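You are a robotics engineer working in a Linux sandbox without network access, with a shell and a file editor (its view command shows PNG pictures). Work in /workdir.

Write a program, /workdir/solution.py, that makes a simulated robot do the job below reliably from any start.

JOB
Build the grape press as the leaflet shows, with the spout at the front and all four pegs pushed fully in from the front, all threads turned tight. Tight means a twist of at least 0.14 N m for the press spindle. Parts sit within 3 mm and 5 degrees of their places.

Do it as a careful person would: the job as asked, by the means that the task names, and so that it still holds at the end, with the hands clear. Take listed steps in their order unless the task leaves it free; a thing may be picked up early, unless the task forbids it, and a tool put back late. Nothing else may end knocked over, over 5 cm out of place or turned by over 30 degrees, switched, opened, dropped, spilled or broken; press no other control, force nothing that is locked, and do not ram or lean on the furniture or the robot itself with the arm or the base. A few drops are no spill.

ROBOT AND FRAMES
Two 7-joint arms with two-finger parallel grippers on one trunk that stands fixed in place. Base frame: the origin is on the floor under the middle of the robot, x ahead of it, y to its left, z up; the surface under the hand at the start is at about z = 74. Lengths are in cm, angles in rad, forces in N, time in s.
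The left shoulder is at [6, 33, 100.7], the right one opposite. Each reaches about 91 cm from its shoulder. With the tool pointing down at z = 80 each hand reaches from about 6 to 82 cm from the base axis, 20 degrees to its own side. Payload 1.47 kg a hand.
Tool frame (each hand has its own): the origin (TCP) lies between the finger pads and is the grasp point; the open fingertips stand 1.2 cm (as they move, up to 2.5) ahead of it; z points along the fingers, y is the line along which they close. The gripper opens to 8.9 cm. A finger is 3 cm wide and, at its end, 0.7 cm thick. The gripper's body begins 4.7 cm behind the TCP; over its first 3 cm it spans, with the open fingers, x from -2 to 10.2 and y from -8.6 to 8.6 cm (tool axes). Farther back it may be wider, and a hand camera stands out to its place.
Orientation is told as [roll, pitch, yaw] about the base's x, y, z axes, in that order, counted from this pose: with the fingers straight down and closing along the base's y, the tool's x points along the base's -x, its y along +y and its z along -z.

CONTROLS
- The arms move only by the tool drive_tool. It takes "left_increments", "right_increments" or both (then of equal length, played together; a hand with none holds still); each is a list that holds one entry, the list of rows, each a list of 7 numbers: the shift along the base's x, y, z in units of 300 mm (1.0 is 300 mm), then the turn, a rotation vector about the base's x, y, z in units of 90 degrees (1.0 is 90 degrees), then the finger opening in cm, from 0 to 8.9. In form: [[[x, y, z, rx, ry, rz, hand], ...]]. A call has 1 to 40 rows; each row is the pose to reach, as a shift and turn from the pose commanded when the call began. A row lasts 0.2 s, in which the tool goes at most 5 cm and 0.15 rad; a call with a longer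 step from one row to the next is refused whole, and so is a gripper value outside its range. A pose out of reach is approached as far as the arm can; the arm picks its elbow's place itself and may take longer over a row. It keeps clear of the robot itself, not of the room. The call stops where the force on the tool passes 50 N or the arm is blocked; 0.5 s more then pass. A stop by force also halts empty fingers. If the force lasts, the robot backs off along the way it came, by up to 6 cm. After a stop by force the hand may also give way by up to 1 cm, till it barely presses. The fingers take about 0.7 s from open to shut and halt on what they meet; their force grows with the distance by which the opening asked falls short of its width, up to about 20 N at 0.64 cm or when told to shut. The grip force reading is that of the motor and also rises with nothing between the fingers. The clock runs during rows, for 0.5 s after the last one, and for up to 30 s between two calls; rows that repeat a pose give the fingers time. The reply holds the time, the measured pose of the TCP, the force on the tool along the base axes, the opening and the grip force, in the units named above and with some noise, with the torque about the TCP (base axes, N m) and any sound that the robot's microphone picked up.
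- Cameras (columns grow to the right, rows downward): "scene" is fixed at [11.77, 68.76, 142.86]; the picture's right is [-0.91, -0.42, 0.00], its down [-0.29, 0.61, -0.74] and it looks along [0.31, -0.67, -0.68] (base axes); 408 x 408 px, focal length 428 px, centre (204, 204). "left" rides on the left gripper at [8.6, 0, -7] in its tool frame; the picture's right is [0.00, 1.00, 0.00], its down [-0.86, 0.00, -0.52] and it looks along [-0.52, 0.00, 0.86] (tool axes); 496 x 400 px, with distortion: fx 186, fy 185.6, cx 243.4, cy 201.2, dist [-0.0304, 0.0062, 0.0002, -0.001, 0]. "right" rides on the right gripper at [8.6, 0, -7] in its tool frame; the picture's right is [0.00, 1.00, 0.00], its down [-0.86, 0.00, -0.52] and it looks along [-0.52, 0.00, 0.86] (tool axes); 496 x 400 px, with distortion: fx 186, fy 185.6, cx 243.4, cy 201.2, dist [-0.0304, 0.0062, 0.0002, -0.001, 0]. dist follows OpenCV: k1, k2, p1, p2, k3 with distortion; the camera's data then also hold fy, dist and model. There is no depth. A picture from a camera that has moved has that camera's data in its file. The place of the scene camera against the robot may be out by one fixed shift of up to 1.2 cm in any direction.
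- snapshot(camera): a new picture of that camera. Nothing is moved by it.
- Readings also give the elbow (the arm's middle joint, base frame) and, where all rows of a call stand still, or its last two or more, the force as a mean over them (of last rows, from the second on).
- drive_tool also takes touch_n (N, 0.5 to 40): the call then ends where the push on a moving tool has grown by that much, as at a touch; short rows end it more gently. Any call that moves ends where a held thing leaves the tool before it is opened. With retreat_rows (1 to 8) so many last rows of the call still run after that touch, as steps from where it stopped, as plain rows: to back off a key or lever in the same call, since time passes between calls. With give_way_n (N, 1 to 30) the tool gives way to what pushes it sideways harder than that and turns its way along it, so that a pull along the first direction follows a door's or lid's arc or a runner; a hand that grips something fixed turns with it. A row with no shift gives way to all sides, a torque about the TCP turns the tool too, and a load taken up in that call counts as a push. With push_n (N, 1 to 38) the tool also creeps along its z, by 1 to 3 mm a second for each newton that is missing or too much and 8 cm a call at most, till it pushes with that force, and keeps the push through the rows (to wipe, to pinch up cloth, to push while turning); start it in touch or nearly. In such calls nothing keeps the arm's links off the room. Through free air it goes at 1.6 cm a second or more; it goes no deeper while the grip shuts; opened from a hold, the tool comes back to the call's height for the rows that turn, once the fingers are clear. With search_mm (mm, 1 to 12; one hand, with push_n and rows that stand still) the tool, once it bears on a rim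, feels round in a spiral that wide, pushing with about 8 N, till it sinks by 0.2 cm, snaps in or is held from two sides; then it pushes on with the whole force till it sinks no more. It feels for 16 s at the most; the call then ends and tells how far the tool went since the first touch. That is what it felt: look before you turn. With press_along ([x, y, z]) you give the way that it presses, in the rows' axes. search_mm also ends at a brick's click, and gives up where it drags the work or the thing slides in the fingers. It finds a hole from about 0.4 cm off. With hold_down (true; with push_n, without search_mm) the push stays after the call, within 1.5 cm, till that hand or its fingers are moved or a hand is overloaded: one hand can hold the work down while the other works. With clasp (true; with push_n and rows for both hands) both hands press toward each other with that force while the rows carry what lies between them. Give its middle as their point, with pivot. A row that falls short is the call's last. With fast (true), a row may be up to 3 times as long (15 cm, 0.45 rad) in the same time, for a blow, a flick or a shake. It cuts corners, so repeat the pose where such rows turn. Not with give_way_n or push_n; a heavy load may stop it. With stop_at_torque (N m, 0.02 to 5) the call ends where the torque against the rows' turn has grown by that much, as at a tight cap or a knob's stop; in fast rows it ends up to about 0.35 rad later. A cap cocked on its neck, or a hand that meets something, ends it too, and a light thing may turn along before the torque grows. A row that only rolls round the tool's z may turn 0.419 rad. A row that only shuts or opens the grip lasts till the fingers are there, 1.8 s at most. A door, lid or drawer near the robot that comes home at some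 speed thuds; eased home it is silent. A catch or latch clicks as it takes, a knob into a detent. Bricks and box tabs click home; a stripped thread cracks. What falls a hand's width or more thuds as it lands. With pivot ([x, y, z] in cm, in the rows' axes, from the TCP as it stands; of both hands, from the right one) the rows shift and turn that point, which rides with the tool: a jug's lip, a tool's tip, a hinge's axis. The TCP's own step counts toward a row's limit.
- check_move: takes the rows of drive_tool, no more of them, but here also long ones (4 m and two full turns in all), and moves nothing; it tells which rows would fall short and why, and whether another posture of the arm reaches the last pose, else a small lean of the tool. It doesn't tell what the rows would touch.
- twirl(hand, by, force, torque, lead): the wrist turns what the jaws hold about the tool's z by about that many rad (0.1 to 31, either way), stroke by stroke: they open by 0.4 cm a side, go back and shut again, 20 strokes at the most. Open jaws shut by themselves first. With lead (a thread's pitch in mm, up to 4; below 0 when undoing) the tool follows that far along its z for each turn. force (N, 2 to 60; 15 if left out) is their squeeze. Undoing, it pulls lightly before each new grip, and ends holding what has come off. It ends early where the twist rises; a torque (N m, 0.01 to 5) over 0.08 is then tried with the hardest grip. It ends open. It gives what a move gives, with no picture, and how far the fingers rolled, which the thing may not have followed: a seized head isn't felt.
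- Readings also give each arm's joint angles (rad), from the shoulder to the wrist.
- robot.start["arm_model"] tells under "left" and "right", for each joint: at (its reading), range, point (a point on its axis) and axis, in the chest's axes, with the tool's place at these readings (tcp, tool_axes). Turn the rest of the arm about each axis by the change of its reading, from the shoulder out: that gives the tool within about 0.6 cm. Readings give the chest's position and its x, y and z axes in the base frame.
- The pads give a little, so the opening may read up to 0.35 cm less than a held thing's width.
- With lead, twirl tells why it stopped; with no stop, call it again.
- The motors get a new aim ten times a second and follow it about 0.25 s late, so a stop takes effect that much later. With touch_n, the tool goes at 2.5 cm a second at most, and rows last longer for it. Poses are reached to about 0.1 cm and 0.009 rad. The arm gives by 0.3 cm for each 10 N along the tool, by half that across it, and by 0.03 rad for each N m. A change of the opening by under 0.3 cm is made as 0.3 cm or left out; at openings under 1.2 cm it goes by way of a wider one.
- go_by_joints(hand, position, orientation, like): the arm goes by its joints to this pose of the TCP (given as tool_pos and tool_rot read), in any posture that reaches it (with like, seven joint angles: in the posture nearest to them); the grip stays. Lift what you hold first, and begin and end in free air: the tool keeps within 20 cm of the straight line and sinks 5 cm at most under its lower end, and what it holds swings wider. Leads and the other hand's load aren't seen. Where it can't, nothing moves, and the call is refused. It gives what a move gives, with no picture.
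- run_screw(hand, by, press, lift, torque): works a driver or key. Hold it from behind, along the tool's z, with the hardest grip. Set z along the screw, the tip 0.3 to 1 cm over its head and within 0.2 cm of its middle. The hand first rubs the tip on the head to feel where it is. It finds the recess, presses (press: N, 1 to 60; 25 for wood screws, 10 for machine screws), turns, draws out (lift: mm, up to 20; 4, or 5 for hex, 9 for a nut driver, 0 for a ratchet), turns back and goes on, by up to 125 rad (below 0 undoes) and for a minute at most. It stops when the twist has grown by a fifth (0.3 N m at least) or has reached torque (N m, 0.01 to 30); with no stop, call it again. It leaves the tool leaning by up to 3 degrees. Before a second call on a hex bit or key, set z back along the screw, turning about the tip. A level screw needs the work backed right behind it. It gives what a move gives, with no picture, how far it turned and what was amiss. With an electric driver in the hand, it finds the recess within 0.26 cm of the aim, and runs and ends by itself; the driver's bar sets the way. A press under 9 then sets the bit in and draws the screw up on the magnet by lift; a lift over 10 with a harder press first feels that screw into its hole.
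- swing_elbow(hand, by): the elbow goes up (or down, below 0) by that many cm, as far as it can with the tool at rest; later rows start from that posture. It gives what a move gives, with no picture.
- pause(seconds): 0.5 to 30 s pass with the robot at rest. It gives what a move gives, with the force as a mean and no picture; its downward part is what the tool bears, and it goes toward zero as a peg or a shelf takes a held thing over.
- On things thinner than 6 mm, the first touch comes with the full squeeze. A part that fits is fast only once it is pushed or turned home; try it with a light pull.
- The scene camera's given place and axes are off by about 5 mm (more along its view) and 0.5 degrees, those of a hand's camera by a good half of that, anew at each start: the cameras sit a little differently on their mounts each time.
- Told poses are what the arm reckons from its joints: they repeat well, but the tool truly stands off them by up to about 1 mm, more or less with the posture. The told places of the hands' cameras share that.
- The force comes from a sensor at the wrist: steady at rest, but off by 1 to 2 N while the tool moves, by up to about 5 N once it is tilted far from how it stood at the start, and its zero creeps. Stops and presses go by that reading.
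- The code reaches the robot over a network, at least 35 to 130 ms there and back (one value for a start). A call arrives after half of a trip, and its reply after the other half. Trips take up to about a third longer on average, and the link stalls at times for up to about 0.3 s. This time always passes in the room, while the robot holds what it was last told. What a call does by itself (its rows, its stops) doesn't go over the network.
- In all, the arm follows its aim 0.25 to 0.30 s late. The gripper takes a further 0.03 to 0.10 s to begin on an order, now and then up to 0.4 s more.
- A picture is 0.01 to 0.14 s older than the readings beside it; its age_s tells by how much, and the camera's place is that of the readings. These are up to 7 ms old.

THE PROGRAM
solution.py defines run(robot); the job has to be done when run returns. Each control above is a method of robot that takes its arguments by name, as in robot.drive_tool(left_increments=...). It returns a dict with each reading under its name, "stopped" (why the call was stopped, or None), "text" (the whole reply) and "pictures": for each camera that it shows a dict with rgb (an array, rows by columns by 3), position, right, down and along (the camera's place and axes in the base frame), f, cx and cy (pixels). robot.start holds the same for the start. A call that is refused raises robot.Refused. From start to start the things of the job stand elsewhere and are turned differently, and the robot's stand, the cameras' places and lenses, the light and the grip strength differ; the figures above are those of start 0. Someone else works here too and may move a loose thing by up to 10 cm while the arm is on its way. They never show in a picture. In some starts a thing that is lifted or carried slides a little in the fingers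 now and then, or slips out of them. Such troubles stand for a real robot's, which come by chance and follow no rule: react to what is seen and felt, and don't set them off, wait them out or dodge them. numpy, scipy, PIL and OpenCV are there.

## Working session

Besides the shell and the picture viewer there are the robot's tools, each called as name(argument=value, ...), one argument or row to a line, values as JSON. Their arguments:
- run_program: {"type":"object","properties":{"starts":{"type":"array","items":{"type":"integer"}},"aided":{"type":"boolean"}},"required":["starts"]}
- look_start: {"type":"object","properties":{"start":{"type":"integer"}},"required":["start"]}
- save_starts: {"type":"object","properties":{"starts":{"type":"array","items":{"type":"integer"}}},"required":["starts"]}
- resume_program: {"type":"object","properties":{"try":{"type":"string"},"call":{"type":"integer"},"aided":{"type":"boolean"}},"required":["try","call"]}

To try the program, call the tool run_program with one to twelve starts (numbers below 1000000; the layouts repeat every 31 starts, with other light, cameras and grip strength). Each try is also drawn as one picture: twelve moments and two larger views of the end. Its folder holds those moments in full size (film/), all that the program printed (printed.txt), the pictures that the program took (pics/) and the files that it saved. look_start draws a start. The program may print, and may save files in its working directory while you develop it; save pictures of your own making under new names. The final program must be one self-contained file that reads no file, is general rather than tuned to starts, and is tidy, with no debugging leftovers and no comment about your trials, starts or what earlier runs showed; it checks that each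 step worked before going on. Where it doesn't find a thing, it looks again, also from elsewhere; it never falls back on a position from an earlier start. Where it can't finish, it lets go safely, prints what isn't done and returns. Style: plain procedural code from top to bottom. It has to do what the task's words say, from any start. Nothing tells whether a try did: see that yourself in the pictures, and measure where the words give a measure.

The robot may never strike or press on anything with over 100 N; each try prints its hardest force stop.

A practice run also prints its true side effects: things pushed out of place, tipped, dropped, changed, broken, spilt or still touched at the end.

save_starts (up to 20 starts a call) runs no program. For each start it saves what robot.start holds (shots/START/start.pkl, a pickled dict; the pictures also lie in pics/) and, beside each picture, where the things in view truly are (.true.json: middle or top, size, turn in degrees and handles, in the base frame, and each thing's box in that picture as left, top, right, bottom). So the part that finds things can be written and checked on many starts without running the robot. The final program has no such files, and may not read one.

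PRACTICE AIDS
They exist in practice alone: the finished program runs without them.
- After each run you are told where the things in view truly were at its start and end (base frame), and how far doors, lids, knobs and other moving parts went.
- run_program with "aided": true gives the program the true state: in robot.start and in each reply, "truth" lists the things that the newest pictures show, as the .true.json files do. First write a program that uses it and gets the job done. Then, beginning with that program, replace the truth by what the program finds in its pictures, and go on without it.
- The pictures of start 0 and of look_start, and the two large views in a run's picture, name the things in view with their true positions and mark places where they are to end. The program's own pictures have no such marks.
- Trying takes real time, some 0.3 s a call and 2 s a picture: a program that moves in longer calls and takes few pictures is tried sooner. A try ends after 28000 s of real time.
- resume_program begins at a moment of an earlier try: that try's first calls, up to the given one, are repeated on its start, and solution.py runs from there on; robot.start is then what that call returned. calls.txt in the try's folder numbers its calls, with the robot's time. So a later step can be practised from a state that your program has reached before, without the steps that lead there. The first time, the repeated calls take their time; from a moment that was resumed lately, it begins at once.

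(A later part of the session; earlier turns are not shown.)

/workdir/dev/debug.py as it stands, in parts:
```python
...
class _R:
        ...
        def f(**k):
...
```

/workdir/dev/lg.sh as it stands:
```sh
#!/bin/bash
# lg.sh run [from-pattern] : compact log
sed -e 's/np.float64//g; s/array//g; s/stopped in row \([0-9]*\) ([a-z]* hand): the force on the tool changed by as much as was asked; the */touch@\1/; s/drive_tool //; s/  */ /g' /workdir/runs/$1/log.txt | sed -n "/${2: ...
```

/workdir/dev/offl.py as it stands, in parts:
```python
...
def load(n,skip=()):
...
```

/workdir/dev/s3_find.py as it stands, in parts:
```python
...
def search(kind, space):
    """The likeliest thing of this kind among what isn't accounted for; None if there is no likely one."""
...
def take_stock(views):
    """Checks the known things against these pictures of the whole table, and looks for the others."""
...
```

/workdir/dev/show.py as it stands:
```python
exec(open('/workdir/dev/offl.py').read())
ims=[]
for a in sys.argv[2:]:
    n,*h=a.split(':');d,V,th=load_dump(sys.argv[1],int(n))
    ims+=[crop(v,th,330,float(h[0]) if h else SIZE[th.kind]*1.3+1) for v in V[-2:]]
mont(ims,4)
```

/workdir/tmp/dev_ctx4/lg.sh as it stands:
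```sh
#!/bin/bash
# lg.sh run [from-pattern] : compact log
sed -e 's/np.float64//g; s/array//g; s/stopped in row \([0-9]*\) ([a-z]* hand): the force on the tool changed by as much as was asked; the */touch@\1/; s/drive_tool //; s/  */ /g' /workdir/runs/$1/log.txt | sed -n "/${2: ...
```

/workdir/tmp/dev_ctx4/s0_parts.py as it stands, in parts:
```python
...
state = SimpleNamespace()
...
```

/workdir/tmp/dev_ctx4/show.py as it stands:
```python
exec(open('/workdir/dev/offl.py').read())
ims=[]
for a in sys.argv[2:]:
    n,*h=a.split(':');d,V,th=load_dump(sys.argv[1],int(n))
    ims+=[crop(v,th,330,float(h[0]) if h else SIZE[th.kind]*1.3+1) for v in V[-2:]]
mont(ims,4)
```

run_program(
  starts=[0,7,1,2,3,4,5,6,8,9],
  aided=true,
)

```text
start 0: the program ran to its end; ended at 1463 s after 893 calls; force stops 1, the hardest at 53 N; side effects: none; picture: runs/024_start0/film.png
truly, at the start (base frame, cm): must pan middle [41.7, -36.9, 75.0], turned 21.0 degrees; grape basket middle [60.1, -24.4, 77.7], turned -32.0 degrees; pressing plate middle [39.0, -60.3, 76.1], turned -150.0 degrees; thrust block middle [57.7, -48.0, 75.2], turned -55.0 degrees; press beam middle [48.2, 27.5, 75.9], turned 86.0 degrees; press post middle [31.5, 31.2, 75.6], turned -67.0 degrees; walnut peg middle [37.4, 18.7, 76.5], turned -122.0 degrees; walnut peg middle [32.5, 10.9, 76.5], turned -122.0 degrees; press post middle [68.4, 6.6, 75.6], turned 179.0 degrees; walnut peg middle [35.0, 14.8, 76.5], turned -122.0 degrees; walnut peg middle [30.1, 7.0, 76.5], turned -122.0 degrees; press spindle middle [69.6, 21.4, 78.8], turned 92.0 degrees; peg holder middle [34.6, 12.4, 75.3], turned -122.0 degrees; post holder middle [59.5, 17.0, 75.9], turned -90.0 degrees
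truly, at the end (base frame, cm): must pan middle [48.8, -12.1, 81.0], turned -87.0 degrees; grape basket middle [50.2, -12.0, 84.1], turned -19.0 degrees; pressing plate middle [50.3, -11.9, 87.7], turned -89.0 degrees; thrust block middle [50.4, -11.9, 90.2], turned -11.0 degrees; press beam middle [50.1, -11.9, 94.3], turned 90.0 degrees; press post middle [50.0, -1.5, 86.2], turned -90.0 degrees; walnut peg middle [33.1, 2.6, 74.7], turned -85.0 degrees; walnut peg middle [49.5, -1.5, 94.1], turned -90.0 degrees; press post middle [50.0, -22.5, 86.2], turned -90.0 degrees; walnut peg middle [49.4, -1.5, 78.1], turned -89.0 degrees; walnut peg middle [49.4, -22.5, 78.1], turned -90.0 degrees; press spindle middle [66.1, 41.9, 78.9], turned 92.0 degrees
Not done: fitting peg, peg, spindle and tightening the spindle.

start 7: the program ran to its end; ended at 1726 s after 992 calls; force stops 0; side effects: none; picture: runs/024_start7/film.png
truly, at the start (base frame, cm): must pan middle [38.6, -27.7, 75.0], turned 106.0 degrees; grape basket middle [57.4, -29.6, 77.7], turned -90.0 degrees; pressing plate middle [45.0, -48.1, 76.1], turned 109.0 degrees; thrust block middle [60.6, -18.7, 75.2], turned -81.0 degrees; press beam middle [48.0, 22.8, 75.9], turned -90.0 degrees; press post middle [35.1, -6.1, 75.6], turned -13.0 degrees; walnut peg middle [31.1, 25.8, 76.5], turned -92.0 degrees; walnut peg middle [30.8, 16.6, 76.5], turned -92.0 degrees; press post middle [34.9, 38.0, 75.6], turned 125.0 degrees; walnut peg middle [31.0, 21.2, 76.5], turned -92.0 degrees; walnut peg middle [30.6, 12.0, 76.5], turned -92.0 degrees; press spindle middle [67.9, -1.0, 75.3], turned 97.0 degrees; peg holder middle [31.9, 18.9, 75.3], turned -92.0 degrees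; post holder middle [59.5, 22.0, 75.9], turned -90.0 degrees
truly, at the end (base frame, cm): must pan middle [48.7, -7.1, 81.0], turned -90.0 degrees; grape basket middle [50.0, -7.1, 84.1], turned -62.0 degrees; pressing plate middle [49.9, -7.2, 87.7], turned 159.0 degrees; thrust block middle [49.9, -7.2, 90.2], turned -64.0 degrees; press beam middle [50.1, -6.9, 94.3], turned -90.0 degrees; press post middle [50.0, -17.5, 86.2], turned 90.0 degrees; walnut peg middle [42.8, 3.1, 74.7], turned -117.0 degrees; walnut peg middle [49.4, -17.5, 78.1], turned -90.0 degrees; press post middle [50.0, 3.5, 86.2], turned 90.0 degrees; walnut peg middle [49.5, 3.5, 94.1], turned -90.0 degrees; walnut peg middle [49.4, 3.5, 78.1], turned -89.0 degrees; press spindle middle [60.3, 47.9, 75.3], turned 142.0 degrees
Not done: fitting peg, peg, spindle and tightening the spindle.

start 1: the program did not end by itself; ended at 129 s after 92 calls; force stops 0; side effects: none; picture: runs/024_start1/film.png
truly, at the start (base frame, cm): must pan middle [32.4, -23.3, 75.0], turned -168.0 degrees; grape basket middle [50.9, -22.6, 77.7], turned 75.0 degrees; pressing plate middle [41.3, -43.6, 76.1], turned 27.0 degrees; thrust block middle [57.0, -36.2, 75.2], turned 47.0 degrees; press beam middle [54.7, 46.6, 75.9], turned -4.0 degrees; press post middle [66.7, 26.3, 75.6], turned -8.0 degrees; walnut peg middle [32.6, 32.4, 76.5], turned -115.0 degrees; walnut peg middle [28.7, 24.1, 76.5], turned -115.0 degrees; press post middle [57.2, -8.4, 75.6], turned 165.0 degrees; walnut peg middle [30.6, 28.3, 76.5], turned -115.0 degrees; walnut peg middle [26.7, 19.9, 76.5], turned -115.0 degrees; press spindle middle [49.8, 7.5, 78.8], turned 36.0 degrees;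 post holder middle [54.5, 27.0, 75.9], turned -90.0 degrees; peg holder middle [30.6, 25.8, 75.3], turned -115.0 degrees; press leaflet middle [76.7, -6.5, 87.3], turned -88.0 degrees
truly, at the end (base frame, cm): must pan middle [32.4, -23.3, 75.0], turned -168.0 degrees; grape basket middle [50.9, -22.6, 77.7], turned 75.0 degrees; pressing plate middle [41.3, -43.6, 76.1], turned 27.0 degrees; thrust block middle [57.0, -36.2, 75.2], turned 47.0 degrees; press beam middle [54.7, 46.6, 75.9], turned -4.0 degrees; press post middle [66.7, 26.3, 75.6], turned -8.0 degrees; walnut peg middle [32.6, 32.4, 76.5], turned -115.0 degrees; walnut peg middle [28.7, 24.1, 76.5], turned -115.0 degrees; press post middle [57.2, -8.4, 75.6], turned 165.0 degrees; walnut peg middle [30.6, 28.3, 76.5], turned -115.0 degrees; walnut peg middle [26.7, 19.9, 76.5], turned -115.0 degrees; press spindle middle [49.8, 7.5, 78.8], turned 36.0 degrees

start 2: the program ran to its end; ended at 2100 s after 1143 calls; force stops 1, the hardest at 52 N; side effects: none; picture: runs/024_start2/film.png
truly, at the start (base frame, cm): must pan middle [32.7, -32.5, 75.0], turned -106.0 degrees; grape basket middle [51.9, -38.2, 77.7], turned 173.0 degrees; pressing plate middle [46.3, -51.1, 76.1], turned 0.0 degrees; thrust block middle [67.5, -48.6, 75.2], turned -134.0 degrees; press beam middle [41.2, 17.9, 75.9], turned -87.0 degrees; press post middle [29.5, 33.8, 75.6], turned 151.0 degrees; walnut peg middle [24.3, 17.8, 76.5], turned -77.0 degrees; walnut peg middle [26.4, 8.8, 76.5], turned -77.0 degrees; press post middle [70.7, 16.8, 75.6], turned 161.0 degrees; walnut peg middle [25.4, 13.3, 76.5], turned -77.0 degrees; walnut peg middle [27.4, 4.4, 76.5], turned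 -77.0 degrees; press spindle middle [51.8, -2.4, 78.8], turned 46.0 degrees; post holder middle [54.5, 17.0, 75.9], turned -90.0 degrees; peg holder middle [26.8, 11.4, 75.3], turned -77.0 degrees; press leaflet middle [73.1, -19.1, 87.3], turned -85.0 degrees
truly, at the end (base frame, cm): must pan middle [43.6, -11.9, 81.0], turned -90.0 degrees; grape basket middle [44.9, -12.0, 84.1], turned -157.0 degrees; pressing plate middle [44.9, -12.0, 87.7], turned 37.0 degrees; thrust block middle [44.9, -12.0, 90.2], turned -94.0 degrees; press beam middle [45.1, -12.0, 94.3], turned -90.0 degrees; press post middle [45.0, -22.5, 86.2], turned -90.0 degrees; walnut peg middle [44.5, -22.5, 94.1], turned 90.0 degrees; walnut peg middle [44.4, -1.6, 78.1], turned -90.0 degrees; press post middle [45.0, -1.5, 86.2], turned 90.0 degrees; walnut peg middle [44.5, -1.6, 94.1], turned -90.0 degrees; walnut peg middle [44.4, -22.5, 78.1], turned -90.0 degrees; press spindle middle [54.1, 42.1, 78.9], turned 91.0 degrees
Not done: fitting peg, peg, spindle and tightening the spindle.

start 3: the program did not end by itself; ended at 120 s after 93 calls; force stops 0; side effects: none; picture: runs/024_start3/film.png
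truly, at the start (base frame, cm): must pan middle [48.9, -12.6, 75.0], turned -98.0 degrees; grape basket middle [68.5, -15.8, 77.7], turned -168.0 degrees; pressing plate middle [37.3, -28.8, 76.1], turned -73.0 degrees; thrust block middle [68.3, -36.6, 75.2], turned -15.0 degrees; press beam middle [54.1, 46.3, 75.9], turned 82.0 degrees; press post middle [72.8, 15.0, 75.6], turned -3.0 degrees; walnut peg middle [34.4, 43.0, 76.5], turned -73.0 degrees; walnut peg middle [37.1, 34.2, 76.5], turned -73.0 degrees; press post middle [57.6, 23.7, 75.6], turned -104.0 degrees; walnut peg middle [35.7, 38.6, 76.5], turned -73.0 degrees; walnut peg middle [38.4, 29.8, 76.5], turned -73.0 degrees; press spindle middle [40.5, 8.3, 75.3], turned 29.0 degrees; peg holder middle [37.3, 36.8, 75.3], turned -73.0 degrees; post holder middle [64.5, 37.0, 75.9], turned -90.0 degrees
truly, at the end (base frame, cm): must pan middle [48.9, -12.6, 75.0], turned -98.0 degrees; grape basket middle [68.5, -15.8, 77.7], turned -168.0 degrees; pressing plate middle [37.3, -28.8, 76.1], turned -73.0 degrees; thrust block middle [68.3, -36.6, 75.2], turned -15.0 degrees; press beam middle [54.1, 46.3, 75.9], turned 82.0 degrees; press post middle [72.8, 15.0, 75.6], turned -3.0 degrees; walnut peg middle [37.1, 34.2, 76.5], turned -73.0 degrees; press post middle [57.6, 23.7, 75.6], turned -104.0 degrees; walnut peg middle [35.7, 38.6, 76.5], turned -73.0 degrees; walnut peg middle [38.4, 29.8, 76.5], turned -73.0 degrees; press spindle middle [40.5, 8.3, 75.3], turned 29.0 degrees

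start 4: the program did not end by itself; ended at 979 s after 579 calls; force stops 0; side effects: none; picture: runs/024_start4/film.png
truly, at the start (base frame, cm): must pan middle [36.7, -16.2, 75.0], turned -103.0 degrees; grape basket middle [55.0, -24.8, 77.7], turned 29.0 degrees; pressing plate middle [37.0, -37.7, 76.1], turned 88.0 degrees; thrust block middle [57.2, -36.2, 75.2], turned 89.0 degrees; press beam middle [50.5, 36.6, 75.9], turned -90.0 degrees; press post middle [70.3, 25.8, 83.7], turned 82.0 degrees; walnut peg middle [36.9, 28.6, 76.5], turned -104.0 degrees; walnut peg middle [34.7, 19.6, 76.5], turned -104.0 degrees; press post middle [74.5, 40.0, 75.6], turned 57.0 degrees; walnut peg middle [35.8, 24.1, 76.5], turned -104.0 degrees; walnut peg middle [33.6, 15.1, 76.5], turned -104.0 degrees; press spindle middle [67.9, 0.8, 75.3], turned -88.0 degrees; peg holder middle [36.2, 21.7, 75.3], turned -104.0 degrees; post holder middle [59.5, 32.0, 75.9], turned -90.0 degrees
truly, at the end (base frame, cm): must pan middle [48.7, 3.1, 81.0], turned -103.0 degrees; grape basket middle [50.1, 2.9, 84.1], turned 60.0 degrees; pressing plate middle [49.9, 2.8, 87.7], turned 140.0 degrees; thrust block middle [49.9, 2.8, 90.2], turned 133.0 degrees; press beam middle [50.5, 36.6, 75.9], turned -90.0 degrees; press post middle [81.1, 23.3, 75.9], turned 59.0 degrees; walnut peg middle [36.9, 28.6, 76.5], turned -104.0 degrees; walnut peg middle [34.7, 19.6, 76.5], turned -104.0 degrees; press post middle [50.0, -7.5, 86.2], turned -91.0 degrees; walnut peg middle [35.8, 24.1, 76.5], turned -104.0 degrees; walnut peg middle [33.6, 15.1, 76.5], turned -104.0 degrees; press spindle middle [67.9, 0.8, 75.3], turned -88.0 degrees; peg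 holder middle [36.2, 21.7, 75.3], turned -104.0 degrees

start 5: the program ran to its end; ended at 2217 s after 1178 calls; force stops 0; side effects: none; picture: runs/024_start5/film.png
truly, at the start (base frame, cm): must pan middle [33.9, -15.9, 75.0], turned -175.0 degrees; grape basket middle [49.8, -30.2, 77.7], turned 22.0 degrees; pressing plate middle [45.3, -49.6, 76.1], turned 173.0 degrees; thrust block middle [66.1, -41.3, 75.2], turned 149.0 degrees; press beam middle [49.6, 35.6, 75.9], turned 86.0 degrees; press post middle [65.7, 8.1, 75.6], turned 12.0 degrees; walnut peg middle [32.3, 38.0, 76.5], turned -101.0 degrees; walnut peg middle [30.5, 28.9, 76.5], turned -101.0 degrees; press post middle [56.2, 15.0, 83.7], turned 76.0 degrees; walnut peg middle [31.4, 33.4, 76.5], turned -101.0 degrees; walnut peg middle [29.6, 24.4, 76.5], turned -101.0 degrees; press spindle middle [54.3, -5.7, 78.8], turned 45.0 degrees; peg holder middle [32.0, 31.1, 75.3], turned -101.0 degrees; post holder middle [59.5, 32.0, 75.9], turned -90.0 degrees
truly, at the end (base frame, cm): must pan middle [48.8, 3.0, 81.0], turned -90.0 degrees; grape basket middle [50.2, 3.1, 84.1], turned 67.0 degrees; pressing plate middle [50.1, 3.0, 87.7], turned -120.0 degrees; thrust block middle [50.1, 3.0, 90.2], turned -163.0 degrees; press beam middle [50.1, 2.9, 94.3], turned 90.0 degrees; press post middle [50.0, -7.5, 86.2], turned 90.0 degrees; walnut peg middle [49.4, 13.4, 78.1], turned -90.0 degrees; walnut peg middle [49.5, 13.4, 94.1], turned -90.0 degrees; press post middle [50.0, 13.5, 86.2], turned 90.0 degrees; walnut peg middle [49.5, -7.5, 94.1], turned 90.0 degrees; walnut peg middle [49.4, -7.5, 78.1], turned -90.0 degrees; press spindle middle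 [63.0, -15.2, 78.9], turned 46.0 degrees
Not done: fitting peg, peg, spindle and tightening the spindle.

start 6: the program did not end by itself; ended at 124 s after 90 calls; force stops 0; side effects: none; picture: runs/024_start6/film.png
truly, at the start (base frame, cm): must pan middle [38.5, -13.5, 75.0], turned -82.0 degrees; grape basket middle [49.7, -31.2, 77.7], turned -147.0 degrees; pressing plate middle [35.0, -29.9, 76.1], turned -66.0 degrees; thrust block middle [72.1, -38.9, 75.2], turned -99.0 degrees; press beam middle [47.7, 49.0, 75.9], turned 178.0 degrees; press post middle [48.2, 37.7, 83.7], turned -108.0 degrees; walnut peg middle [38.5, 28.2, 76.5], turned -110.0 degrees; walnut peg middle [35.3, 19.5, 76.5], turned -110.0 degrees; press post middle [62.5, 3.9, 78.9], turned 113.0 degrees; walnut peg middle [36.9, 23.8, 76.5], turned -110.0 degrees; walnut peg middle [33.8, 15.2, 76.5], turned -110.0 degrees; press spindle middle [61.3, -8.6, 75.3], turned 121.0 degrees; peg holder middle [37.1, 21.4, 75.3], turned -110.0 degrees; post holder middle [59.5, 32.0, 75.9], turned -90.0 degrees
truly, at the end (base frame, cm): must pan middle [38.5, -13.5, 75.0], turned -82.0 degrees; grape basket middle [49.7, -31.2, 77.7], turned -147.0 degrees; pressing plate middle [35.0, -29.9, 76.1], turned -66.0 degrees; thrust block middle [72.1, -38.9, 75.2], turned -99.0 degrees; press beam middle [47.7, 49.0, 75.9], turned 178.0 degrees; press post middle [48.2, 37.7, 83.7], turned -108.0 degrees; walnut peg middle [38.5, 28.2, 76.5], turned -110.0 degrees; walnut peg middle [35.3, 19.5, 76.5], turned -110.0 degrees; press post middle [62.5, 3.9, 78.9], turned 113.0 degrees; walnut peg middle [36.9, 23.8, 76.5], turned -110.0 degrees; walnut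 peg middle [33.8, 15.2, 76.5], turned -110.0 degrees; press spindle middle [61.3, -8.6, 75.3], turned 121.0 degrees

start 8: the program did not end by itself; ended at 1104 s after 624 calls; force stops 0; side effects: none; picture: runs/024_start8/film.png
truly, at the start (base frame, cm): must pan middle [34.3, -11.8, 75.0], turned 163.0 degrees; grape basket middle [51.9, -10.8, 77.7], turned 161.0 degrees; pressing plate middle [32.0, -33.1, 76.1], turned -132.0 degrees; thrust block middle [51.5, -25.1, 75.2], turned -105.0 degrees; press beam middle [42.8, 41.0, 75.9], turned -89.0 degrees; press post middle [63.3, 37.7, 75.6], turned 2.0 degrees; walnut peg middle [33.7, 38.2, 76.5], turned -107.0 degrees; walnut peg middle [31.0, 29.4, 76.5], turned -107.0 degrees; press post middle [61.7, 54.1, 75.6], turned 85.0 degrees; walnut peg middle [32.3, 33.8, 76.5], turned -107.0 degrees; walnut peg middle [29.7, 25.0, 76.5], turned -107.0 degrees; press spindle middle [59.4, 18.4, 75.3], turned 117.0 degrees; peg holder middle [32.7, 31.4, 75.3], turned -107.0 degrees; post holder middle [54.5, 37.0, 75.9], turned -90.0 degrees
truly, at the end (base frame, cm): must pan middle [43.7, 7.9, 81.0], turned -88.0 degrees; grape basket middle [45.0, 8.0, 84.1], turned -178.0 degrees; pressing plate middle [44.8, 8.0, 87.7], turned -92.0 degrees; thrust block middle [44.8, 8.1, 90.2], turned -72.0 degrees; press beam middle [45.1, 8.1, 94.3], turned -90.0 degrees; press post middle [45.0, 18.5, 86.2], turned -90.0 degrees; walnut peg middle [44.4, 18.5, 78.1], turned -89.0 degrees; walnut peg middle [44.5, 18.5, 94.1], turned -90.0 degrees; press post middle [45.0, -2.5, 86.2], turned -90.0 degrees; walnut peg middle [44.4, -2.4, 78.1], turned -90.0 degrees; press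 spindle middle [59.4, 18.4, 75.3], turned 117.0 degrees

start 9: the program did not end by itself; ended at 847 s after 530 calls; force stops 0; side effects: none; picture: runs/024_start9/film.png
truly, at the start (base frame, cm): must pan middle [40.1, -35.3, 75.0], turned -67.0 degrees; grape basket middle [61.8, -23.8, 77.7], turned 119.0 degrees; pressing plate middle [51.5, -58.9, 76.1], turned -84.0 degrees; thrust block middle [64.6, -44.6, 75.2], turned 0.0 degrees; press beam middle [49.8, 27.0, 75.9], turned -94.0 degrees; press post middle [65.9, -8.3, 75.6], turned -5.0 degrees; walnut peg middle [40.3, 26.8, 76.5], turned -111.0 degrees; walnut peg middle [37.1, 18.2, 76.5], turned -111.0 degrees; press post middle [37.9, 4.6, 83.7], turned 22.0 degrees; walnut peg middle [38.7, 22.5, 76.5], turned -111.0 degrees; walnut peg middle [35.4, 13.9, 76.5], turned -111.0 degrees; press spindle middle [69.9, 35.4, 75.3], turned -2.0 degrees; peg holder middle [38.8, 20.1, 75.3], turned -111.0 degrees; post holder middle [59.5, 22.0, 75.9], turned -90.0 degrees
truly, at the end (base frame, cm): must pan middle [48.8, -7.0, 81.0], turned -92.0 degrees; grape basket middle [50.1, -7.1, 84.1], turned 141.0 degrees; pressing plate middle [50.0, -7.1, 87.7], turned -29.0 degrees; thrust block middle [49.9, -7.2, 90.4], turned 34.0 degrees; press beam middle [49.9, -2.8, 95.9], turned -90.0 degrees; press post middle [50.0, -17.8, 86.3], turned -90.0 degrees; walnut peg middle [40.2, 26.6, 76.5], turned -110.0 degrees; walnut peg middle [49.4, 3.5, 78.1], turned -89.0 degrees; press post middle [50.0, 3.6, 86.2], turned 90.0 degrees; walnut peg middle [38.6, 22.3, 76.5], turned -110.0 degrees; walnut peg middle [49.4, -17.5, 78.2], turned -89.0 degrees; press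 spindle middle [70.1, 35.4, 75.3], turned -2.0 degrees
```

```bash
cd /workdir; for s in 1 3 4 6 8 9; do echo "== $s"; tail -5 runs/024_start$s/printed.txt | cut -c1-200; dev/lg.sh 024_start$s . 150 | tail -3; done; ls runs/024_start1
```

```text
== 1
== 3
== 4
 675 c427 PLAN post 174s None
 822 c504 STOCK#33 20 12s missing [] beam[51. 36.]0.61 post holder[59. 32.]0.83 peg holder[36. 22.]0.76 leaflet[82. 1.]0.64 spindle[68. 1.]0.61 peg[34
 822 c504 PLAN post 259s None
== 6
== 8
 899 c518 insert True off [ 0.03 0.01 -0.02] F [0.2, 1.1, -0.6] w 1.77
 959 c542 home False [0.88, 0.96, 0.98]
 959 c542 FORGET peg [42. 18. 94.]
== 9
 736 c444 insert True off [-0.03 -0.04 -0.38] F [-0.5, -0.7, 0.1] w 4.8
 746 c452 fit#47 beam m0.13 moved [-0.04 -0.06 -0.04] [-0.2 -0.2 -1.4] err[ 0.06 -4.36 -1.65] t21
 746 c452 FORGET beam [50. -7. 94.]
calls.txt
film
film.png
log.txt
pics
printed.txt
solution.py
```

```bash
cd /workdir && free -m; nproc; cat /sys/fs/cgroup/memory.max /sys/fs/cgroup/memory.peak /sys/fs/cgroup/memory.events 2>&1; dmesg 2>/dev/null | tail -5; ls -la --time-style=full-iso runs/024_start{1,3,6,4,8,9}/{log.txt,calls.txt,solution.py} | awk '{print $7,$9}'; df -h /workdir | tail -1; du -sh runs; ps aux --sort=-rss | head -5 | cut -c1-200; grep -h "STOCK#1 " runs/024*/log.txt | cut -c1-40
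```

```text
               total        used        free      shared  buff/cache   available
Mem:            3984         344        3106          13         758        3640
Swap:              0           0           0
2
cat: /sys/fs/cgroup/memory.max: No such file or directory
cat: /sys/fs/cgroup/memory.peak: No such file or directory
cat: /sys/fs/cgroup/memory.events: No such file or directory
00:00:00.000000000 runs/024_start1/calls.txt
19:53:59.876637807 runs/024_start1/log.txt
19:53:58.655776469 runs/024_start1/solution.py
00:00:00.000000000 runs/024_start3/calls.txt
19:53:38.684636913 runs/024_start3/log.txt
19:53:37.340673523 runs/024_start3/solution.py
00:00:00.000000000 runs/024_start4/calls.txt
20:19:27.252702229 runs/024_start4/log.txt
19:53:06.723911354 runs/024_start4/solution.py
00:00:00.000000000 runs/024_start6/calls.txt
19:53:29.468636524 runs/024_start6/log.txt
19:53:28.252567253 runs/024_start6/solution.py
00:00:00.000000000 runs/024_start8/calls.txt
20:14:27.088689568 runs/024_start8/log.txt
19:53:06.617768218 runs/024_start8/solution.py
00:00:00.000000000 runs/024_start9/calls.txt
20:09:59.170089042 runs/024_start9/log.txt
19:53:31.419833188 runs/024_start9/solution.py
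/dev/vda        252G  4.0G   78G   5% /
2.3G	runs
USER       PID %CPU %MEM    VSZ   RSS TTY      STAT START   TIME COMMAND
root         1  0.4  0.3  65584 13468 ?        S<Ll 13:38   1:47 /process_api --firecracker-init --addr 0.0.0.0:2024 --max-ws-buffer-size 32768 --block-local-connections --log-vsock-port 5002 --contro
agent    24496  0.0  0.1   7112  4228 ?        R    20:40   0:00 ps aux --sort=-rss
agent      434  0.0  0.0   6036  3568 ?        Ss   13:39   0:00 bash /dev/fd/3
 113 c90 STOCK#1 20 224s missing [] base
 116 c91 STOCK#1 20 218s missing [] base
 118 c91 STOCK#1 20 224s missing [] base
 127 c92 STOCK#1 20 155s missing [] base
 115 c89 STOCK#1 20 223s missing [] base
 129 c92 STOCK#1 20 233s missing [] base
 114 c91 STOCK#1 20 232s missing [] base
```

```bash
cd /workdir && cat > tmp/t.py <<'E'
import resource
exec(open('/workdir/dev/offl.py').read())
m=lambda s:print(s,resource.getrusage(0).ru_maxrss//1024,'MB','%.0fs'%time.process_time())
m('start');V,tr=load(1);m('load');state.table=None
for n in('table_top','carve','evidence','proposals','tried_out','find_clutter'):
    def w(f,n):
        def g(*a):
            a0=resource.getrusage(0).ru_maxrss;r=f(*a)
            if resource.getrusage(0).ru_maxrss>a0+5000: m(n)
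            return r
        return g
    globals()[n]=w(globals()[n],n)
take_stock(V);m('stock')
E
python3 tmp/t.py
```

```text
start 82 MB 1s
load 205 MB 2s
table_top 300 MB 5s
carve 716 MB 14s
stock 716 MB 53s
```

```bash
cd /workdir; grep -h INHAND runs/024_start*/log.txt | awk '{print}' | sed 's/  */ /g' | python3 -c "
import sys,re,numpy as np
for l in sys.stdin:
    v=np.array(re.search(r'\[(.*)\]',l).group(1).split(),float)
    if np.abs(v).max()>0.3: print(l.strip())
" | wc -l; for s in 0 7 2 4 5 8 9; do echo "== $s"; dev/lg.sh 024_start$s . 400 | python3 -c "
import sys,re,numpy as np
out=[];cur=None
for l in sys.stdin:
    if ' pick ' in l or 'PLAN' in l: pass
    m=re.search(r'INHAND#(\d+) (\w+) \[(.*)\] tilt (\S+)',l)
    if m:
        v=np.array(m.group(3).split(),float)
        if m.group(2)=='grip': g=v;gt=m.group(4)
        if m.group(2)=='lift': lf=v;lt=m.group(4)
        if m.group(2)=='hover':
            a,b=map(float,m.group(4).split('/'))
            if np.abs(v).max()>0.27 or min(abs(a-b),abs(180-a-b))>2.5: print(kind,m.group(1),'grip',g,gt,'lift',lf,lt,'hover',v,m.group(4))
    m=re.search(r'pick (\w+)',l)
    if m: kind=m.group(1)
"; done
```

```text
10
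== 0
post 35 grip [ 0.09 -0.04 -0.35] 90/90 lift [ 0.08 -0.04 -0.35] 91/89 hover [ 0.08 -0.04 -0.33] 180/0
== 7
post 30 grip [-0.18  0.06  0.02] 90/90 lift [-0.22 -0.01 -0.01] 90/90 hover [-0.3   0.03  0.01] 0/0
peg 44 grip [-0.   -0.04  0.16] 90/89 lift [0.03 0.01 0.13] 90/89 hover [-0.14  0.03  0.39] 87/90
== 2
block 29 grip [-0.07  0.02 -0.05] 0/0 lift [ 0.    0.04 -0.02] 0/0 hover [-0.14 -0.01  0.37] 2/0
== 4
== 5
peg 70 grip [-0.34  0.04 -1.82] 116/93 lift [-0.43  0.01 -1.76] 116/93 hover [-0.31  0.06 -1.86] 118/90
== 8
post 34 grip [-0.    0.03  0.06] 90/90 lift [-0.    0.03 -0.03] 90/90 hover [-0.29 -0.08  0.19] 180/0
== 9
```

```bash
cd /workdir && dev/lg.sh 024_start0 "PLAN beam" 230 | grep -v "INHAND.*\(grip\|lift\)" | cut -c1-170
```

```text
 595 c367 PLAN beam 5s ('beam', ([48., 28., 76.]), 'left', (0.4), 'tilt0 dir84 cam[-0.1 -1. -0. ]', 'tilt0 dir-76 cam[-0. -1. 0.]', '')
 609 c375 fit#45 beam m0.74 moved [-0.03 -0.03 0. ] [ 0. -0. -0.1] 
 616 c380 pick beam True w 4.81
 632 c388 feel -0.05 [0.1, 1.0, -1.6]
 632 c388 insert True off [-0. -0. -0.05] F [0.1, 1.0, -1.6] w 4.81
 640 c395 fit#49 beam m0.62 moved [0.02 0.03 0.01] [ 0.3 0.3 -0. ] err[0.03 0.09 0.01] t0
 640 c395 sits True [0.04 0.43]
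 640 c395 PLAN peg 7s ('peg', ([33., 11., 77.]), 'right', (1.6), 'tilt15 dir-119 cam[-0.8 0.5 -0. ]', 'tilt15 dir-91 cam[-1. 0. 0.]', '')
 663 c406 fit#50 peg m0.47 moved [-0.05 0.04 -0.1 ] [-0. -0.1 -0.2] err[-0.04 -0.01 -0.07] t90
 670 c411 pick peg True w 1.78
 673 c415 INHAND#53 hover [-0.07 -0.07 -0.06] tilt 89/90
 679 c417 feel 0.04 [-0.2, 0.1, -1.2]
 679 c417 insert True off [-0.04 0.01 -0.05] F [-0.2, 0.1, -1.2] w 1.78
 734 c440 home False [0.63, 0.68]
 734 c440 FORGET peg [47. -1. 94.]
 841 c518 STOCK#54 19 12s missing [] post holder[60. 17.]0.81 peg holder[35. 13.]0.78 leaflet[ 82. -11.]0.68 spindle[66. 42.]0.51 peg[38. 19.]0.53 peg[81. 41.]0.24
 841 c518 PLAN peg 5s ('peg', ([38., 19., 77.]), 'right', (1.7), 'tilt15 dir54 cam[-0.8 0.5 -0. ]', 'tilt15 dir-91 cam[-1. 0. 0.]', '')
 874 c524 fit#55 peg m0.49 moved [-0.05 0.01 -0.1 ] [ 0.1 0.2 -0. ] err[-0.01 0.11 -0.06] t90
 880 c529 pick peg True w 1.81
 884 c533 INHAND#58 hover [-0.15 0.04 -0.01] tilt 89/90
 887 c535 feel 4.90 [-0.6, 0.1, 0.1]
 894 c539 feel 1.16 [-2.2, 0.9, 0.9]
 894 c539 insert True off [-1.16 0.14 0.39] F [-2.2, 0.9, 0.9] w 0.89
 894 c540 ~ {} None ['heard: thud'] F [[0.4, 0.4, 0.2]]
 951 c563 home False [0.63, 0.7]
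 951 c563 FORGET peg [47. -1. 94.]
1068 c646 STOCK#59 20 27s missing [] post holder[60. 17.]0.81 peg holder[35. 13.]0.78 leaflet[ 82. -11.]0.68 spindle[66. 42.]0.51 peg[81. 41.]0.24 peg[33. 3.]0.55
1068 c646 PLAN peg 1s None
1194 c727 STOCK#61 20 11s missing [] post holder[60. 17.]0.81 peg holder[35. 13.]0.78 leaflet[ 82. -11.]0.68 spindle[66. 42.]0.51 peg[82. 40.]0.24 peg[33. 3.]0.55
1194 c727 PLAN peg 1s None
1312 c802 STOCK#63 19 12s missing [] post holder[60. 17.]0.81 peg holder[35. 13.]0.78 leaflet[ 82. -11.]0.68 spindle[66. 42.]0.51 peg[33. 3.]0.55 peg[ 59. -78.]0.22
1312 c802 PLAN peg 2s ('peg', ([ 59., -78., 76.]), 'right', (0.6), 'tilt15 dir-85 cam[ 1. -0.1 0. ]', 'tilt15 dir-91 cam[-1. 0. 0.]', '')
1335 c809 FORGET peg [ 59. -78. 76.]
1335 c809 fit#64 peg m0.09 moved [-0.64 -1.67 -0.26] [-0.1 21.4 2.7] err[ 8.95 -57.01 -1.87] t90
1335 c809 FORGET peg [ 58. -80. 76.]
1335 c809 pick peg False w 3.4
1444 c890 STOCK#65 20 13s missing ['peg'] post holder[60. 17.]0.81 peg holder[35. 13.]0.78 leaflet[ 82. -11.]0.68 spindle[66. 42.]0.51 peg[33. 3.]0.55
1462 c893 END real 1855
```

```bash
cd /workdir && for s in 0 7 2 5 8 9; do echo "== $s"; dev/lg.sh 024_start$s . 300 | grep " home \|force on the tool\|REFUSED\|HOP\|TRAVEL" | cut -c1-210; done; dev/lg.sh 024_start0 . 200 | sed -n '2,/PLAN post/p' | grep -v INHAND | cut -c1-130
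```

```text
== 0
 495 c316 ~ {'touch_n': 38} stopped in row 10 (right hand): the force on the tool passed its limit at 53 N (the readin [] F [[-3.1, 0.3, 0.2]]
 499 c317 home True [0.02, -0.03]
 595 c367 home True [0.02, 0.04]
 734 c440 home False [0.63, 0.68]
 951 c563 home False [0.63, 0.7]
== 7
 529 c331 home True [0.19, 0.24]
 620 c379 home True [0.17, 0.22]
 778 c463 home False [0.77, 0.85]
1206 c677 home False [0.74, 0.83, 0.88]
== 2
 288 c191 TRAVEL FAILED right [ 0.49 -0.07 0. 2.18 -0. 1.03 2.33]
 530 c353 REFUSED go_by_joints it found no way there; nothing moved
 668 c427 REFUSED go_by_joints it found no way there; nothing moved
 668 c428 REFUSED go_by_joints it found no way there; nothing moved
 668 c429 REFUSED go_by_joints it found no way there; nothing moved
 669 c430 TRAVEL FAILED right [ 1.42 0.53 0.03 2.23 0.68 -0.46 -0.36]
 690 c432 REFUSED go_by_joints it found no way there; nothing moved
 690 c433 REFUSED go_by_joints it found no way there; nothing moved
 690 c434 REFUSED go_by_joints it found no way there; nothing moved
 692 c435 TRAVEL FAILED right [ 1.44 0.57 -0.01 2.15 0.69 -0.41 -0.37]
 748 c461 REFUSED go_by_joints it found no way there; nothing moved
 831 c506 ~ {'touch_n': 38} stopped in row 9 (right hand): the force on the tool passed its limit at 52 N (the reading [] F [[-5.4, -1.8, 1.2]]
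 835 c507 home True [0.18, 0.14]
 911 c547 home True [0.14, 0.17]
1130 c621 home False [0.8, 0.84]
1390 c758 home False [0.77, 0.84]
1580 c861 TRAVEL FAILED left [1.06 0.32 0.01 1.72 0.16 0.88 0.98]
1820 c987 home False [0.75, 0.82]
== 5
 857 c510 home True [0.03, 0.08]
 949 c555 home True [0.03, 0.03]
1180 c635 home False [0.52, 0.61, 0.68]
1692 c903 home False [0.55, 0.63]
2206 c1173 home False [0.63, 0.69]
== 8
 236 c141 TRAVEL FAILED right [ 0.84 0.2 0. 1.91 -0. 1.04 1.88]
 668 c393 REFUSED go_by_joints it found no way there; nothing moved
 723 c421 home True [0.24, 0.24]
 800 c462 home True [0.31, 0.32]
 959 c542 home False [0.88, 0.96, 0.98]
== 9
 608 c377 home True [0.1, 0.11]
 690 c416 home True [0.14, 0.16]
 113 c90 PLAN pan 1s ('pan', ([ 42., -37., 75.]), 'right', (1.7), 'tilt8 dir-70 cam[0.9 0.3 0. ]', 'tilt8 dir180 cam[-0. -1. 0.]',
 150 c96 fit#2 pan m0.64 moved [ 0.03 -0.01 0. ] [-0. -0. 0.4] err[ 0.13 0.1 -0. ] t0
 156 c101 pick pan True w 0.48
 168 c109 feel 0.00 [-0.5, -0.2, -0.3]
 168 c109 insert True off [-0.04 -0.03 0. ] F [-0.5, -0.2, -0.3] w 0.48
 176 c116 fit#6 pan m0.55 moved [ 0.19 -0.15 -0.03] [-1.2 -0.3 1.6] err[ 0.17 0.03 -0.03] t0
 176 c116 sits True [0.24 2.03]
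 176 c116 PLAN basket 2s ('basket', ([ 60., -24., 78.]), 'right', (0.1), 'tilt0 dir147 cam[-0.5 -0.9 -0. ]', 'tilt0 dir-76 cam[-0.
 186 c123 fit#7 basket m0.57 moved [-0.05 -0.06 0. ] [ 0. -0. 0.] err[0.03 0.08 0.05] t0
 193 c128 pick basket True w 1.11
 202 c135 feel -0.02 [0.0, 0.3, -3.0]
 202 c135 insert True off [ 0.02 -0.04 -0.02] F [0.0, 0.3, -3.0] w 1.11
 212 c143 fit#11 basket m0.51 moved [0.07 0.04 0. ] [ 0.4 0.1 -0. ] err[0.01 0.09 0.05] t0
 212 c143 sits True [0.08 0.39]
 212 c143 PLAN plate 1s ('plate', ([ 39., -60., 76.]), 'right', (0.6), 'tilt0 dir74 cam[0. 1. 0.]', 'tilt0 dir-76 cam[-0.9 0.5 -0.
 228 c153 fit#12 plate m0.61 moved [0.03 0.01 0. ] [-0. -0. 0.] err[0.08 0.08 0. ] t0
 235 c158 pick plate True w 3.15
 247 c165 feel 0.08 [-0.2, 0.4, 0.1]
 247 c165 insert True off [0.06 0.02 0.08] F [-0.2, 0.4, 0.1] w 3.15
 257 c173 fit#16 plate m0.72 moved [ 0.18 0.07 -0.05] [-0.3 -0.3 0. ] err[ 0.03 0.05 -0.05] t0
 257 c173 sits True [0.2 0.44]
 257 c173 PLAN block 1s ('block', ([ 58., -48., 75.]), 'right', (0.4), 'tilt0 dir-53 cam[ 0.2 1. -0. ]', 'tilt0 dir-76 cam[-0.5 0.
 268 c179 fit#17 block m0.50 moved [ 0.08 0.01 -0. ] [-0. 0. -0.] err[ 0.1 0.09 -0.03] t0
 275 c184 pick block True w 4.25
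 286 c191 feel -0.03 [-0.8, 0.1, 0.2]
 286 c191 insert True off [ 0. 0.04 -0.03] F [-0.8, 0.1, 0.2] w 4.25
 294 c198 fit#21 block m0.55 moved [ 0.18 0. -0.03] [-0.2 -0.2 -0. ] err[ 0.08 0.06 -0.07] t0
 294 c198 sits True [0.19 0.29]
 294 c198 PLAN post 8s ('post', ([32., 31., 76.]), 'left', (2.2), 'tilt30 dir-157 cam[ 0.8 0.3 -0.5]', 'tilt60 dir-0 cam[ 0.5 -0. 
```

```bash
cd /workdir && dev/lg.sh 024_start4 . 200 | grep -v "INHAND.*lift" | cut -c1-170 | head -70
```

```text
 118 c91 STOCK#1 20 224s missing [] base[50. 3.]0.57 beam[51. 36.]0.61 post holder[59. 32.]0.83 peg holder[36. 21.]0.76 pan[ 37. -17.]0.61 basket[ 55. -25.]0.57 leaflet[8
 118 c91 PLAN pan 2s ('pan', ([ 37., -17., 75.]), 'left', (1.1), 'tilt8 dir-173 cam[ 0.1 -1. 0. ]', 'tilt9 dir180 cam[-0. -1. 0.]', '')
 164 c101 fit#2 pan m0.48 moved [-0.08 0.07 0. ] [-0. 0. -1.1] err[ 0.01 -0.57 -0. ] t0
 169 c105 INHAND#3 grip [-0.75 -0.37 0.03] tilt 0/0
 172 c107 pick pan False w 2.08
 275 c182 STOCK#4 19 11s missing [] beam[51. 36.]0.61 post holder[59. 32.]0.83 peg holder[36. 21.]0.76 pan[ 37. -17.]0.61 basket[ 55. -25.]0.57 leaflet[82. 1.]0.64 plate[
 275 c182 PLAN pan 1s ('pan', ([ 37., -17., 75.]), 'left', (1.1), 'tilt8 dir-176 cam[-0.1 1. -0. ]', 'tilt9 dir180 cam[ 0. 1. -0.]', '')
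 307 c193 fit#5 pan m0.35 moved [-0.07 -0.19 -0. ] [-0. -0. -1.7] err[ 0.05 -0.84 -0. ] t0
 313 c197 INHAND#6 grip [ 0.23 0.09 -0.19] tilt 1/0
 314 c198 pick pan True w 0.57
 320 c203 INHAND#8 hover [0.17 0.14 0.25] tilt 1/0
 326 c206 feel 0.23 [-1.3, 2.3, -0.1]
 326 c206 insert True off [-0.09 0.09 0.23] F [-1.3, 2.3, -0.1] w 0.57
 333 c212 fit#9 pan m0.51 moved [ 0.18 -0.13 0.12] [-1. 1. -0.3] err[ 0.16 -0.41 0.12] t0
 333 c212 sits True [0.25 1.45]
 333 c212 PLAN basket 2s ('basket', ([ 55., -25., 78.]), 'right', (0.1), 'tilt0 dir-150 cam[ 0. 1. -0.]', 'tilt0 dir-107 cam[-0.5 0.9 -0. ]', '')
 352 c222 fit#10 basket m0.48 moved [0.14 0.11 0. ] [-0. -0. 0.] err[ 0.13 -0.11 0.05] t0
 356 c226 INHAND#11 grip [ 0.08 0.09 -0.16] tilt 0/0
 358 c227 pick basket True w 1.11
 363 c232 INHAND#13 hover [ 0. -0.08 0.02] tilt 1/0
 368 c234 feel -0.10 [0.8, 0.0, -2.2]
 368 c234 insert True off [ 0.04 0.05 -0.1 ] F [0.8, 0.0, -2.2] w 1.11
 377 c241 fit#14 basket m0.46 moved [0.06 0.01 0.04] [-0.1 0.1 0. ] err[-0.01 -0.11 0.09] t0
 377 c241 sits True [0.07 0.16]
 377 c241 PLAN plate 1s ('plate', ([ 37., -38., 76.]), 'right', (1.1), 'tilt0 dir130 cam[ 0.6 -0.8 -0. ]', 'tilt0 dir-107 cam[ 1. -0. -0.]', '')
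 387 c248 fit#15 plate m0.59 moved [0.03 0.08 0. ] [ 0. 0. -0.] err[-0.02 -0.11 0. ] t0
 392 c252 INHAND#16 grip [-0.13 -0.01 0.03] tilt 0/0
 393 c253 pick plate True w 3.16
 399 c258 INHAND#18 hover [-0.13 -0. -0.05] tilt 0/0
 405 c260 feel 0.05 [0.5, 0.1, 0.5]
 405 c260 insert True off [0.02 0.02 0.05] F [0.5, 0.1, 0.5] w 3.16
 414 c267 fit#19 plate m0.63 moved [-0.08 -0.13 0.1 ] [-0.4 -0.2 0. ] err[ 0.05 -0.13 0.1 ] t0
 414 c267 sits True [0.19 0.39]
 414 c267 PLAN block 1s ('block', ([ 57., -36., 75.]), 'right', (0.5), 'tilt0 dir-14 cam[-0. 1. -0.]', 'tilt0 dir-107 cam[-0.7 0.7 -0. ]', '')
 426 c275 fit#20 block m0.54 moved [ 0.11 0.12 -0. ] [-0. -0. 0.] err[ 0.03 -0.09 -0.03] t0
 431 c279 INHAND#21 grip [ 0.11 0.06 -0.09] tilt 0/0
 433 c280 pick block True w 4.24
 437 c284 INHAND#23 hover [ 0.07 -0.04 -0.05] tilt 0/0
 442 c286 feel -0.06 [-0.3, -0.2, 1.0]
 442 c286 insert True off [ 0.04 0.03 -0.06] F [-0.3, -0.2, 1.0] w 4.24
 451 c293 fit#24 block m0.50 moved [-0.03 0.03 -0. ] [-0.5 -1.2 -0. ] err[ 0.02 -0.07 -0.03] t0
 451 c293 sits True [0.04 1.33]
 451 c293 PLAN post 13s ('post', ([70., 26., 84.]), 'left', (0.4), 'tilt15 dir-10 cam[ 1. -0.2 0.3]', 'tilt15 dir-0 cam[ 1. -0. 0.3]', '')
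 472 c301 fit#25 post m0.28 moved [-0.08 0.02 -0. ] [0. 0. 0.3] err[-0.06 -0.25 0. ] t0
 480 c305 pick post False w 5.24
 480 c306 ~ {} stopped in row 2 (left hand): the held thing left the tool; the commanded pose is now the ['stopped in row 2 (left hand): the held thing left the tool; the
 587 c383 STOCK#26 20 19s missing [] beam[51. 36.]0.61 post holder[59. 32.]0.83 peg holder[36. 21.]0.76 leaflet[82. 1.]0.64 post[74. 40.]0.56 spindle[68. 1.]0.61 peg[34. 
 587 c383 PLAN post 7s ('post', ([74., 40., 76.]), 'left', (2.0), 'tilt15 dir-32 cam[ 0.8 -0.5 0.3]', 'tilt75 dir-0 cam[-0.3 0. -1. ]', '')
 624 c392 fit#27 post m0.51 moved [-0. 0.02 -0. ] [-0. -0. -0.3] err[-0.06 -0.19 -0. ] t90
 629 c396 INHAND#28 grip [ 0. -0. -0.] tilt 90/90
 631 c397 pick post True w 3.59
 643 c405 INHAND#30 hover [-0.04 -0.02 0.03] tilt 180/0
 647 c407 feel 3.07 [-0.1, 0.3, -0.8]
 650 c410 feel 3.16 [-0.6, 0.4, -0.8]
 654 c413 feel 3.03 [1.2, 0.6, -1.5]
 658 c416 feel 3.43 [0.0, 0.0, -0.1]
 665 c419 feel -0.07 [0.3, 0.0, -0.3]
 665 c419 insert True off [ 0.04 0.22 -0.07] F [0.3, 0.0, -0.3] w 3.59
 675 c427 fit#31 post m0.55 moved [ 0.13 0.18 -0.12] [ 0.1 -0.2 0.4] err[ 0.09 0.01 -0.12] t180
 675 c427 sits True [0.26 0.51]
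 675 c427 PLAN post 174s None
 822 c504 STOCK#33 20 12s missing [] beam[51. 36.]0.61 post holder[59. 32.]0.83 peg holder[36. 22.]0.76 leaflet[82. 1.]0.64 spindle[68. 1.]0.61 peg[34. 15.]0.51 peg[35. 1
 822 c504 PLAN post 259s None
```

```bash
cd /workdir && dev/lg.sh 024_start9 "PLAN beam" 200; dev/lg.sh 024_start5 . 200 | grep -B8 -A12 "INHAND#70" | cut -c1-160; python3 dev/show.py 024_start4 2 5 9 25
```

```text
 690 c416 PLAN beam 6s ('beam', ([50., 27., 76.]), 'left', (0.5), 'tilt0 dir-37 cam[ 0.1 1. -0. ]', 'tilt0 dir86 cam[0. 1. 0.]', '')
 708 c427 fit#42 beam m0.33 moved [ 0.89 -1.62 0. ] [ 0. -0. 0.2] 
 708 c427 pick beam False w 6.4
 708 c427 PLAN beam 5s ('beam', ([51., 25., 76.]), 'left', (1.4), 'tilt0 dir-34 cam[ 0.1 1. -0. ]', 'tilt0 dir86 cam[0. 1. 0.]', '')
 714 c430 fit#43 beam m0.30 moved [0.2 0. 0. ] [ 0. 0. -0.1] 
 720 c435 pick beam True w 4.8
 736 c444 feel -0.38 [-0.5, -0.7, 0.1]
 736 c444 insert True off [-0.03 -0.04 -0.38] F [-0.5, -0.7, 0.1] w 4.8
 746 c452 fit#47 beam m0.13 moved [-0.04 -0.06 -0.04] [-0.2 -0.2 -1.4] err[ 0.06 -4.36 -1.65] t21
 746 c452 FORGET beam [50. -7. 94.]
1430 c776 INHAND#65 grip [-0.23 -0.47 0.65] tilt 116/89
1434 c778 pick peg False w 3.39
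1570 c856 STOCK#66 19 15s missing ['peg'] post holder[60. 32.]0.86 peg holder[34. 31.]0.73 leaflet[80. 1.]0.62 spindle[ 63. -15.]0.36 peg[32. 33.]0.49
1570 c856 PLAN peg 2s ('peg', ([32., 33., 75.]), 'right', (1.7), 'tilt3 dir162 cam[ 0.9 -0.3 -0.1]', 'tilt15 dir89 cam[ 1. -0. 0.]', '')
1600 c864 fit#67 peg m0.26 moved [-0.08 -0.06 0. ] [0. 0. 0.1] err[ 0.09 -0.59 -1.58] t116
1606 c868 INHAND#68 grip [-0.34 0.04 -1.82] tilt 116/93
1609 c869 pick peg True w 1.79
1609 c870 INHAND#69 lift [-0.43 0.01 -1.76] tilt 116/93
1615 c874 INHAND#70 hover [-0.31 0.06 -1.86] tilt 118/90
1623 c876 feel -0.04 [0.1, 1.7, 0.8]
1623 c876 insert True off [ 0.04 -0.03 0.06] F [0.1, 1.7, 0.8] w 1.79
1623 c877 ~ {} None ['heard: thud'] F [[0.7, 1.1, -1.7]]
1692 c903 home False [0.55, 0.63]
1692 c903 FORGET peg [47. 13. 94.]
1822 c986 STOCK#71 20 14s missing ['peg'] post holder[60. 32.]0.86 peg holder[33. 30.]0.73 leaflet[80. 1.]0.62 spindle[ 63. -15.]0.36 peg[39. 25.]0.44
1822 c986 PLAN peg 2s ('peg', ([39., 25., 75.]), 'right', (1.2), 'tilt3 dir-63 cam[-0.5 0.9 -0.1]', 'tilt15 dir89 cam[ 1. -0. 0.]', '')
1850 c993 fit#72 peg m0.33 moved [-0.09 0.09 -0. ] [ 0. 0. -0.] err[ 0.09 -0.04 0.12] t85
1857 c997 INHAND#73 grip [ 0.16 -0.04 0.16] tilt 85/93
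1859 c998 pick peg True w 1.79
1859 c999 INHAND#74 lift [0.21 0.03 0.17] tilt 85/93
1866 c1004 INHAND#75 hover [ 0.21 -0.08 0.1 ] tilt 88/90
```

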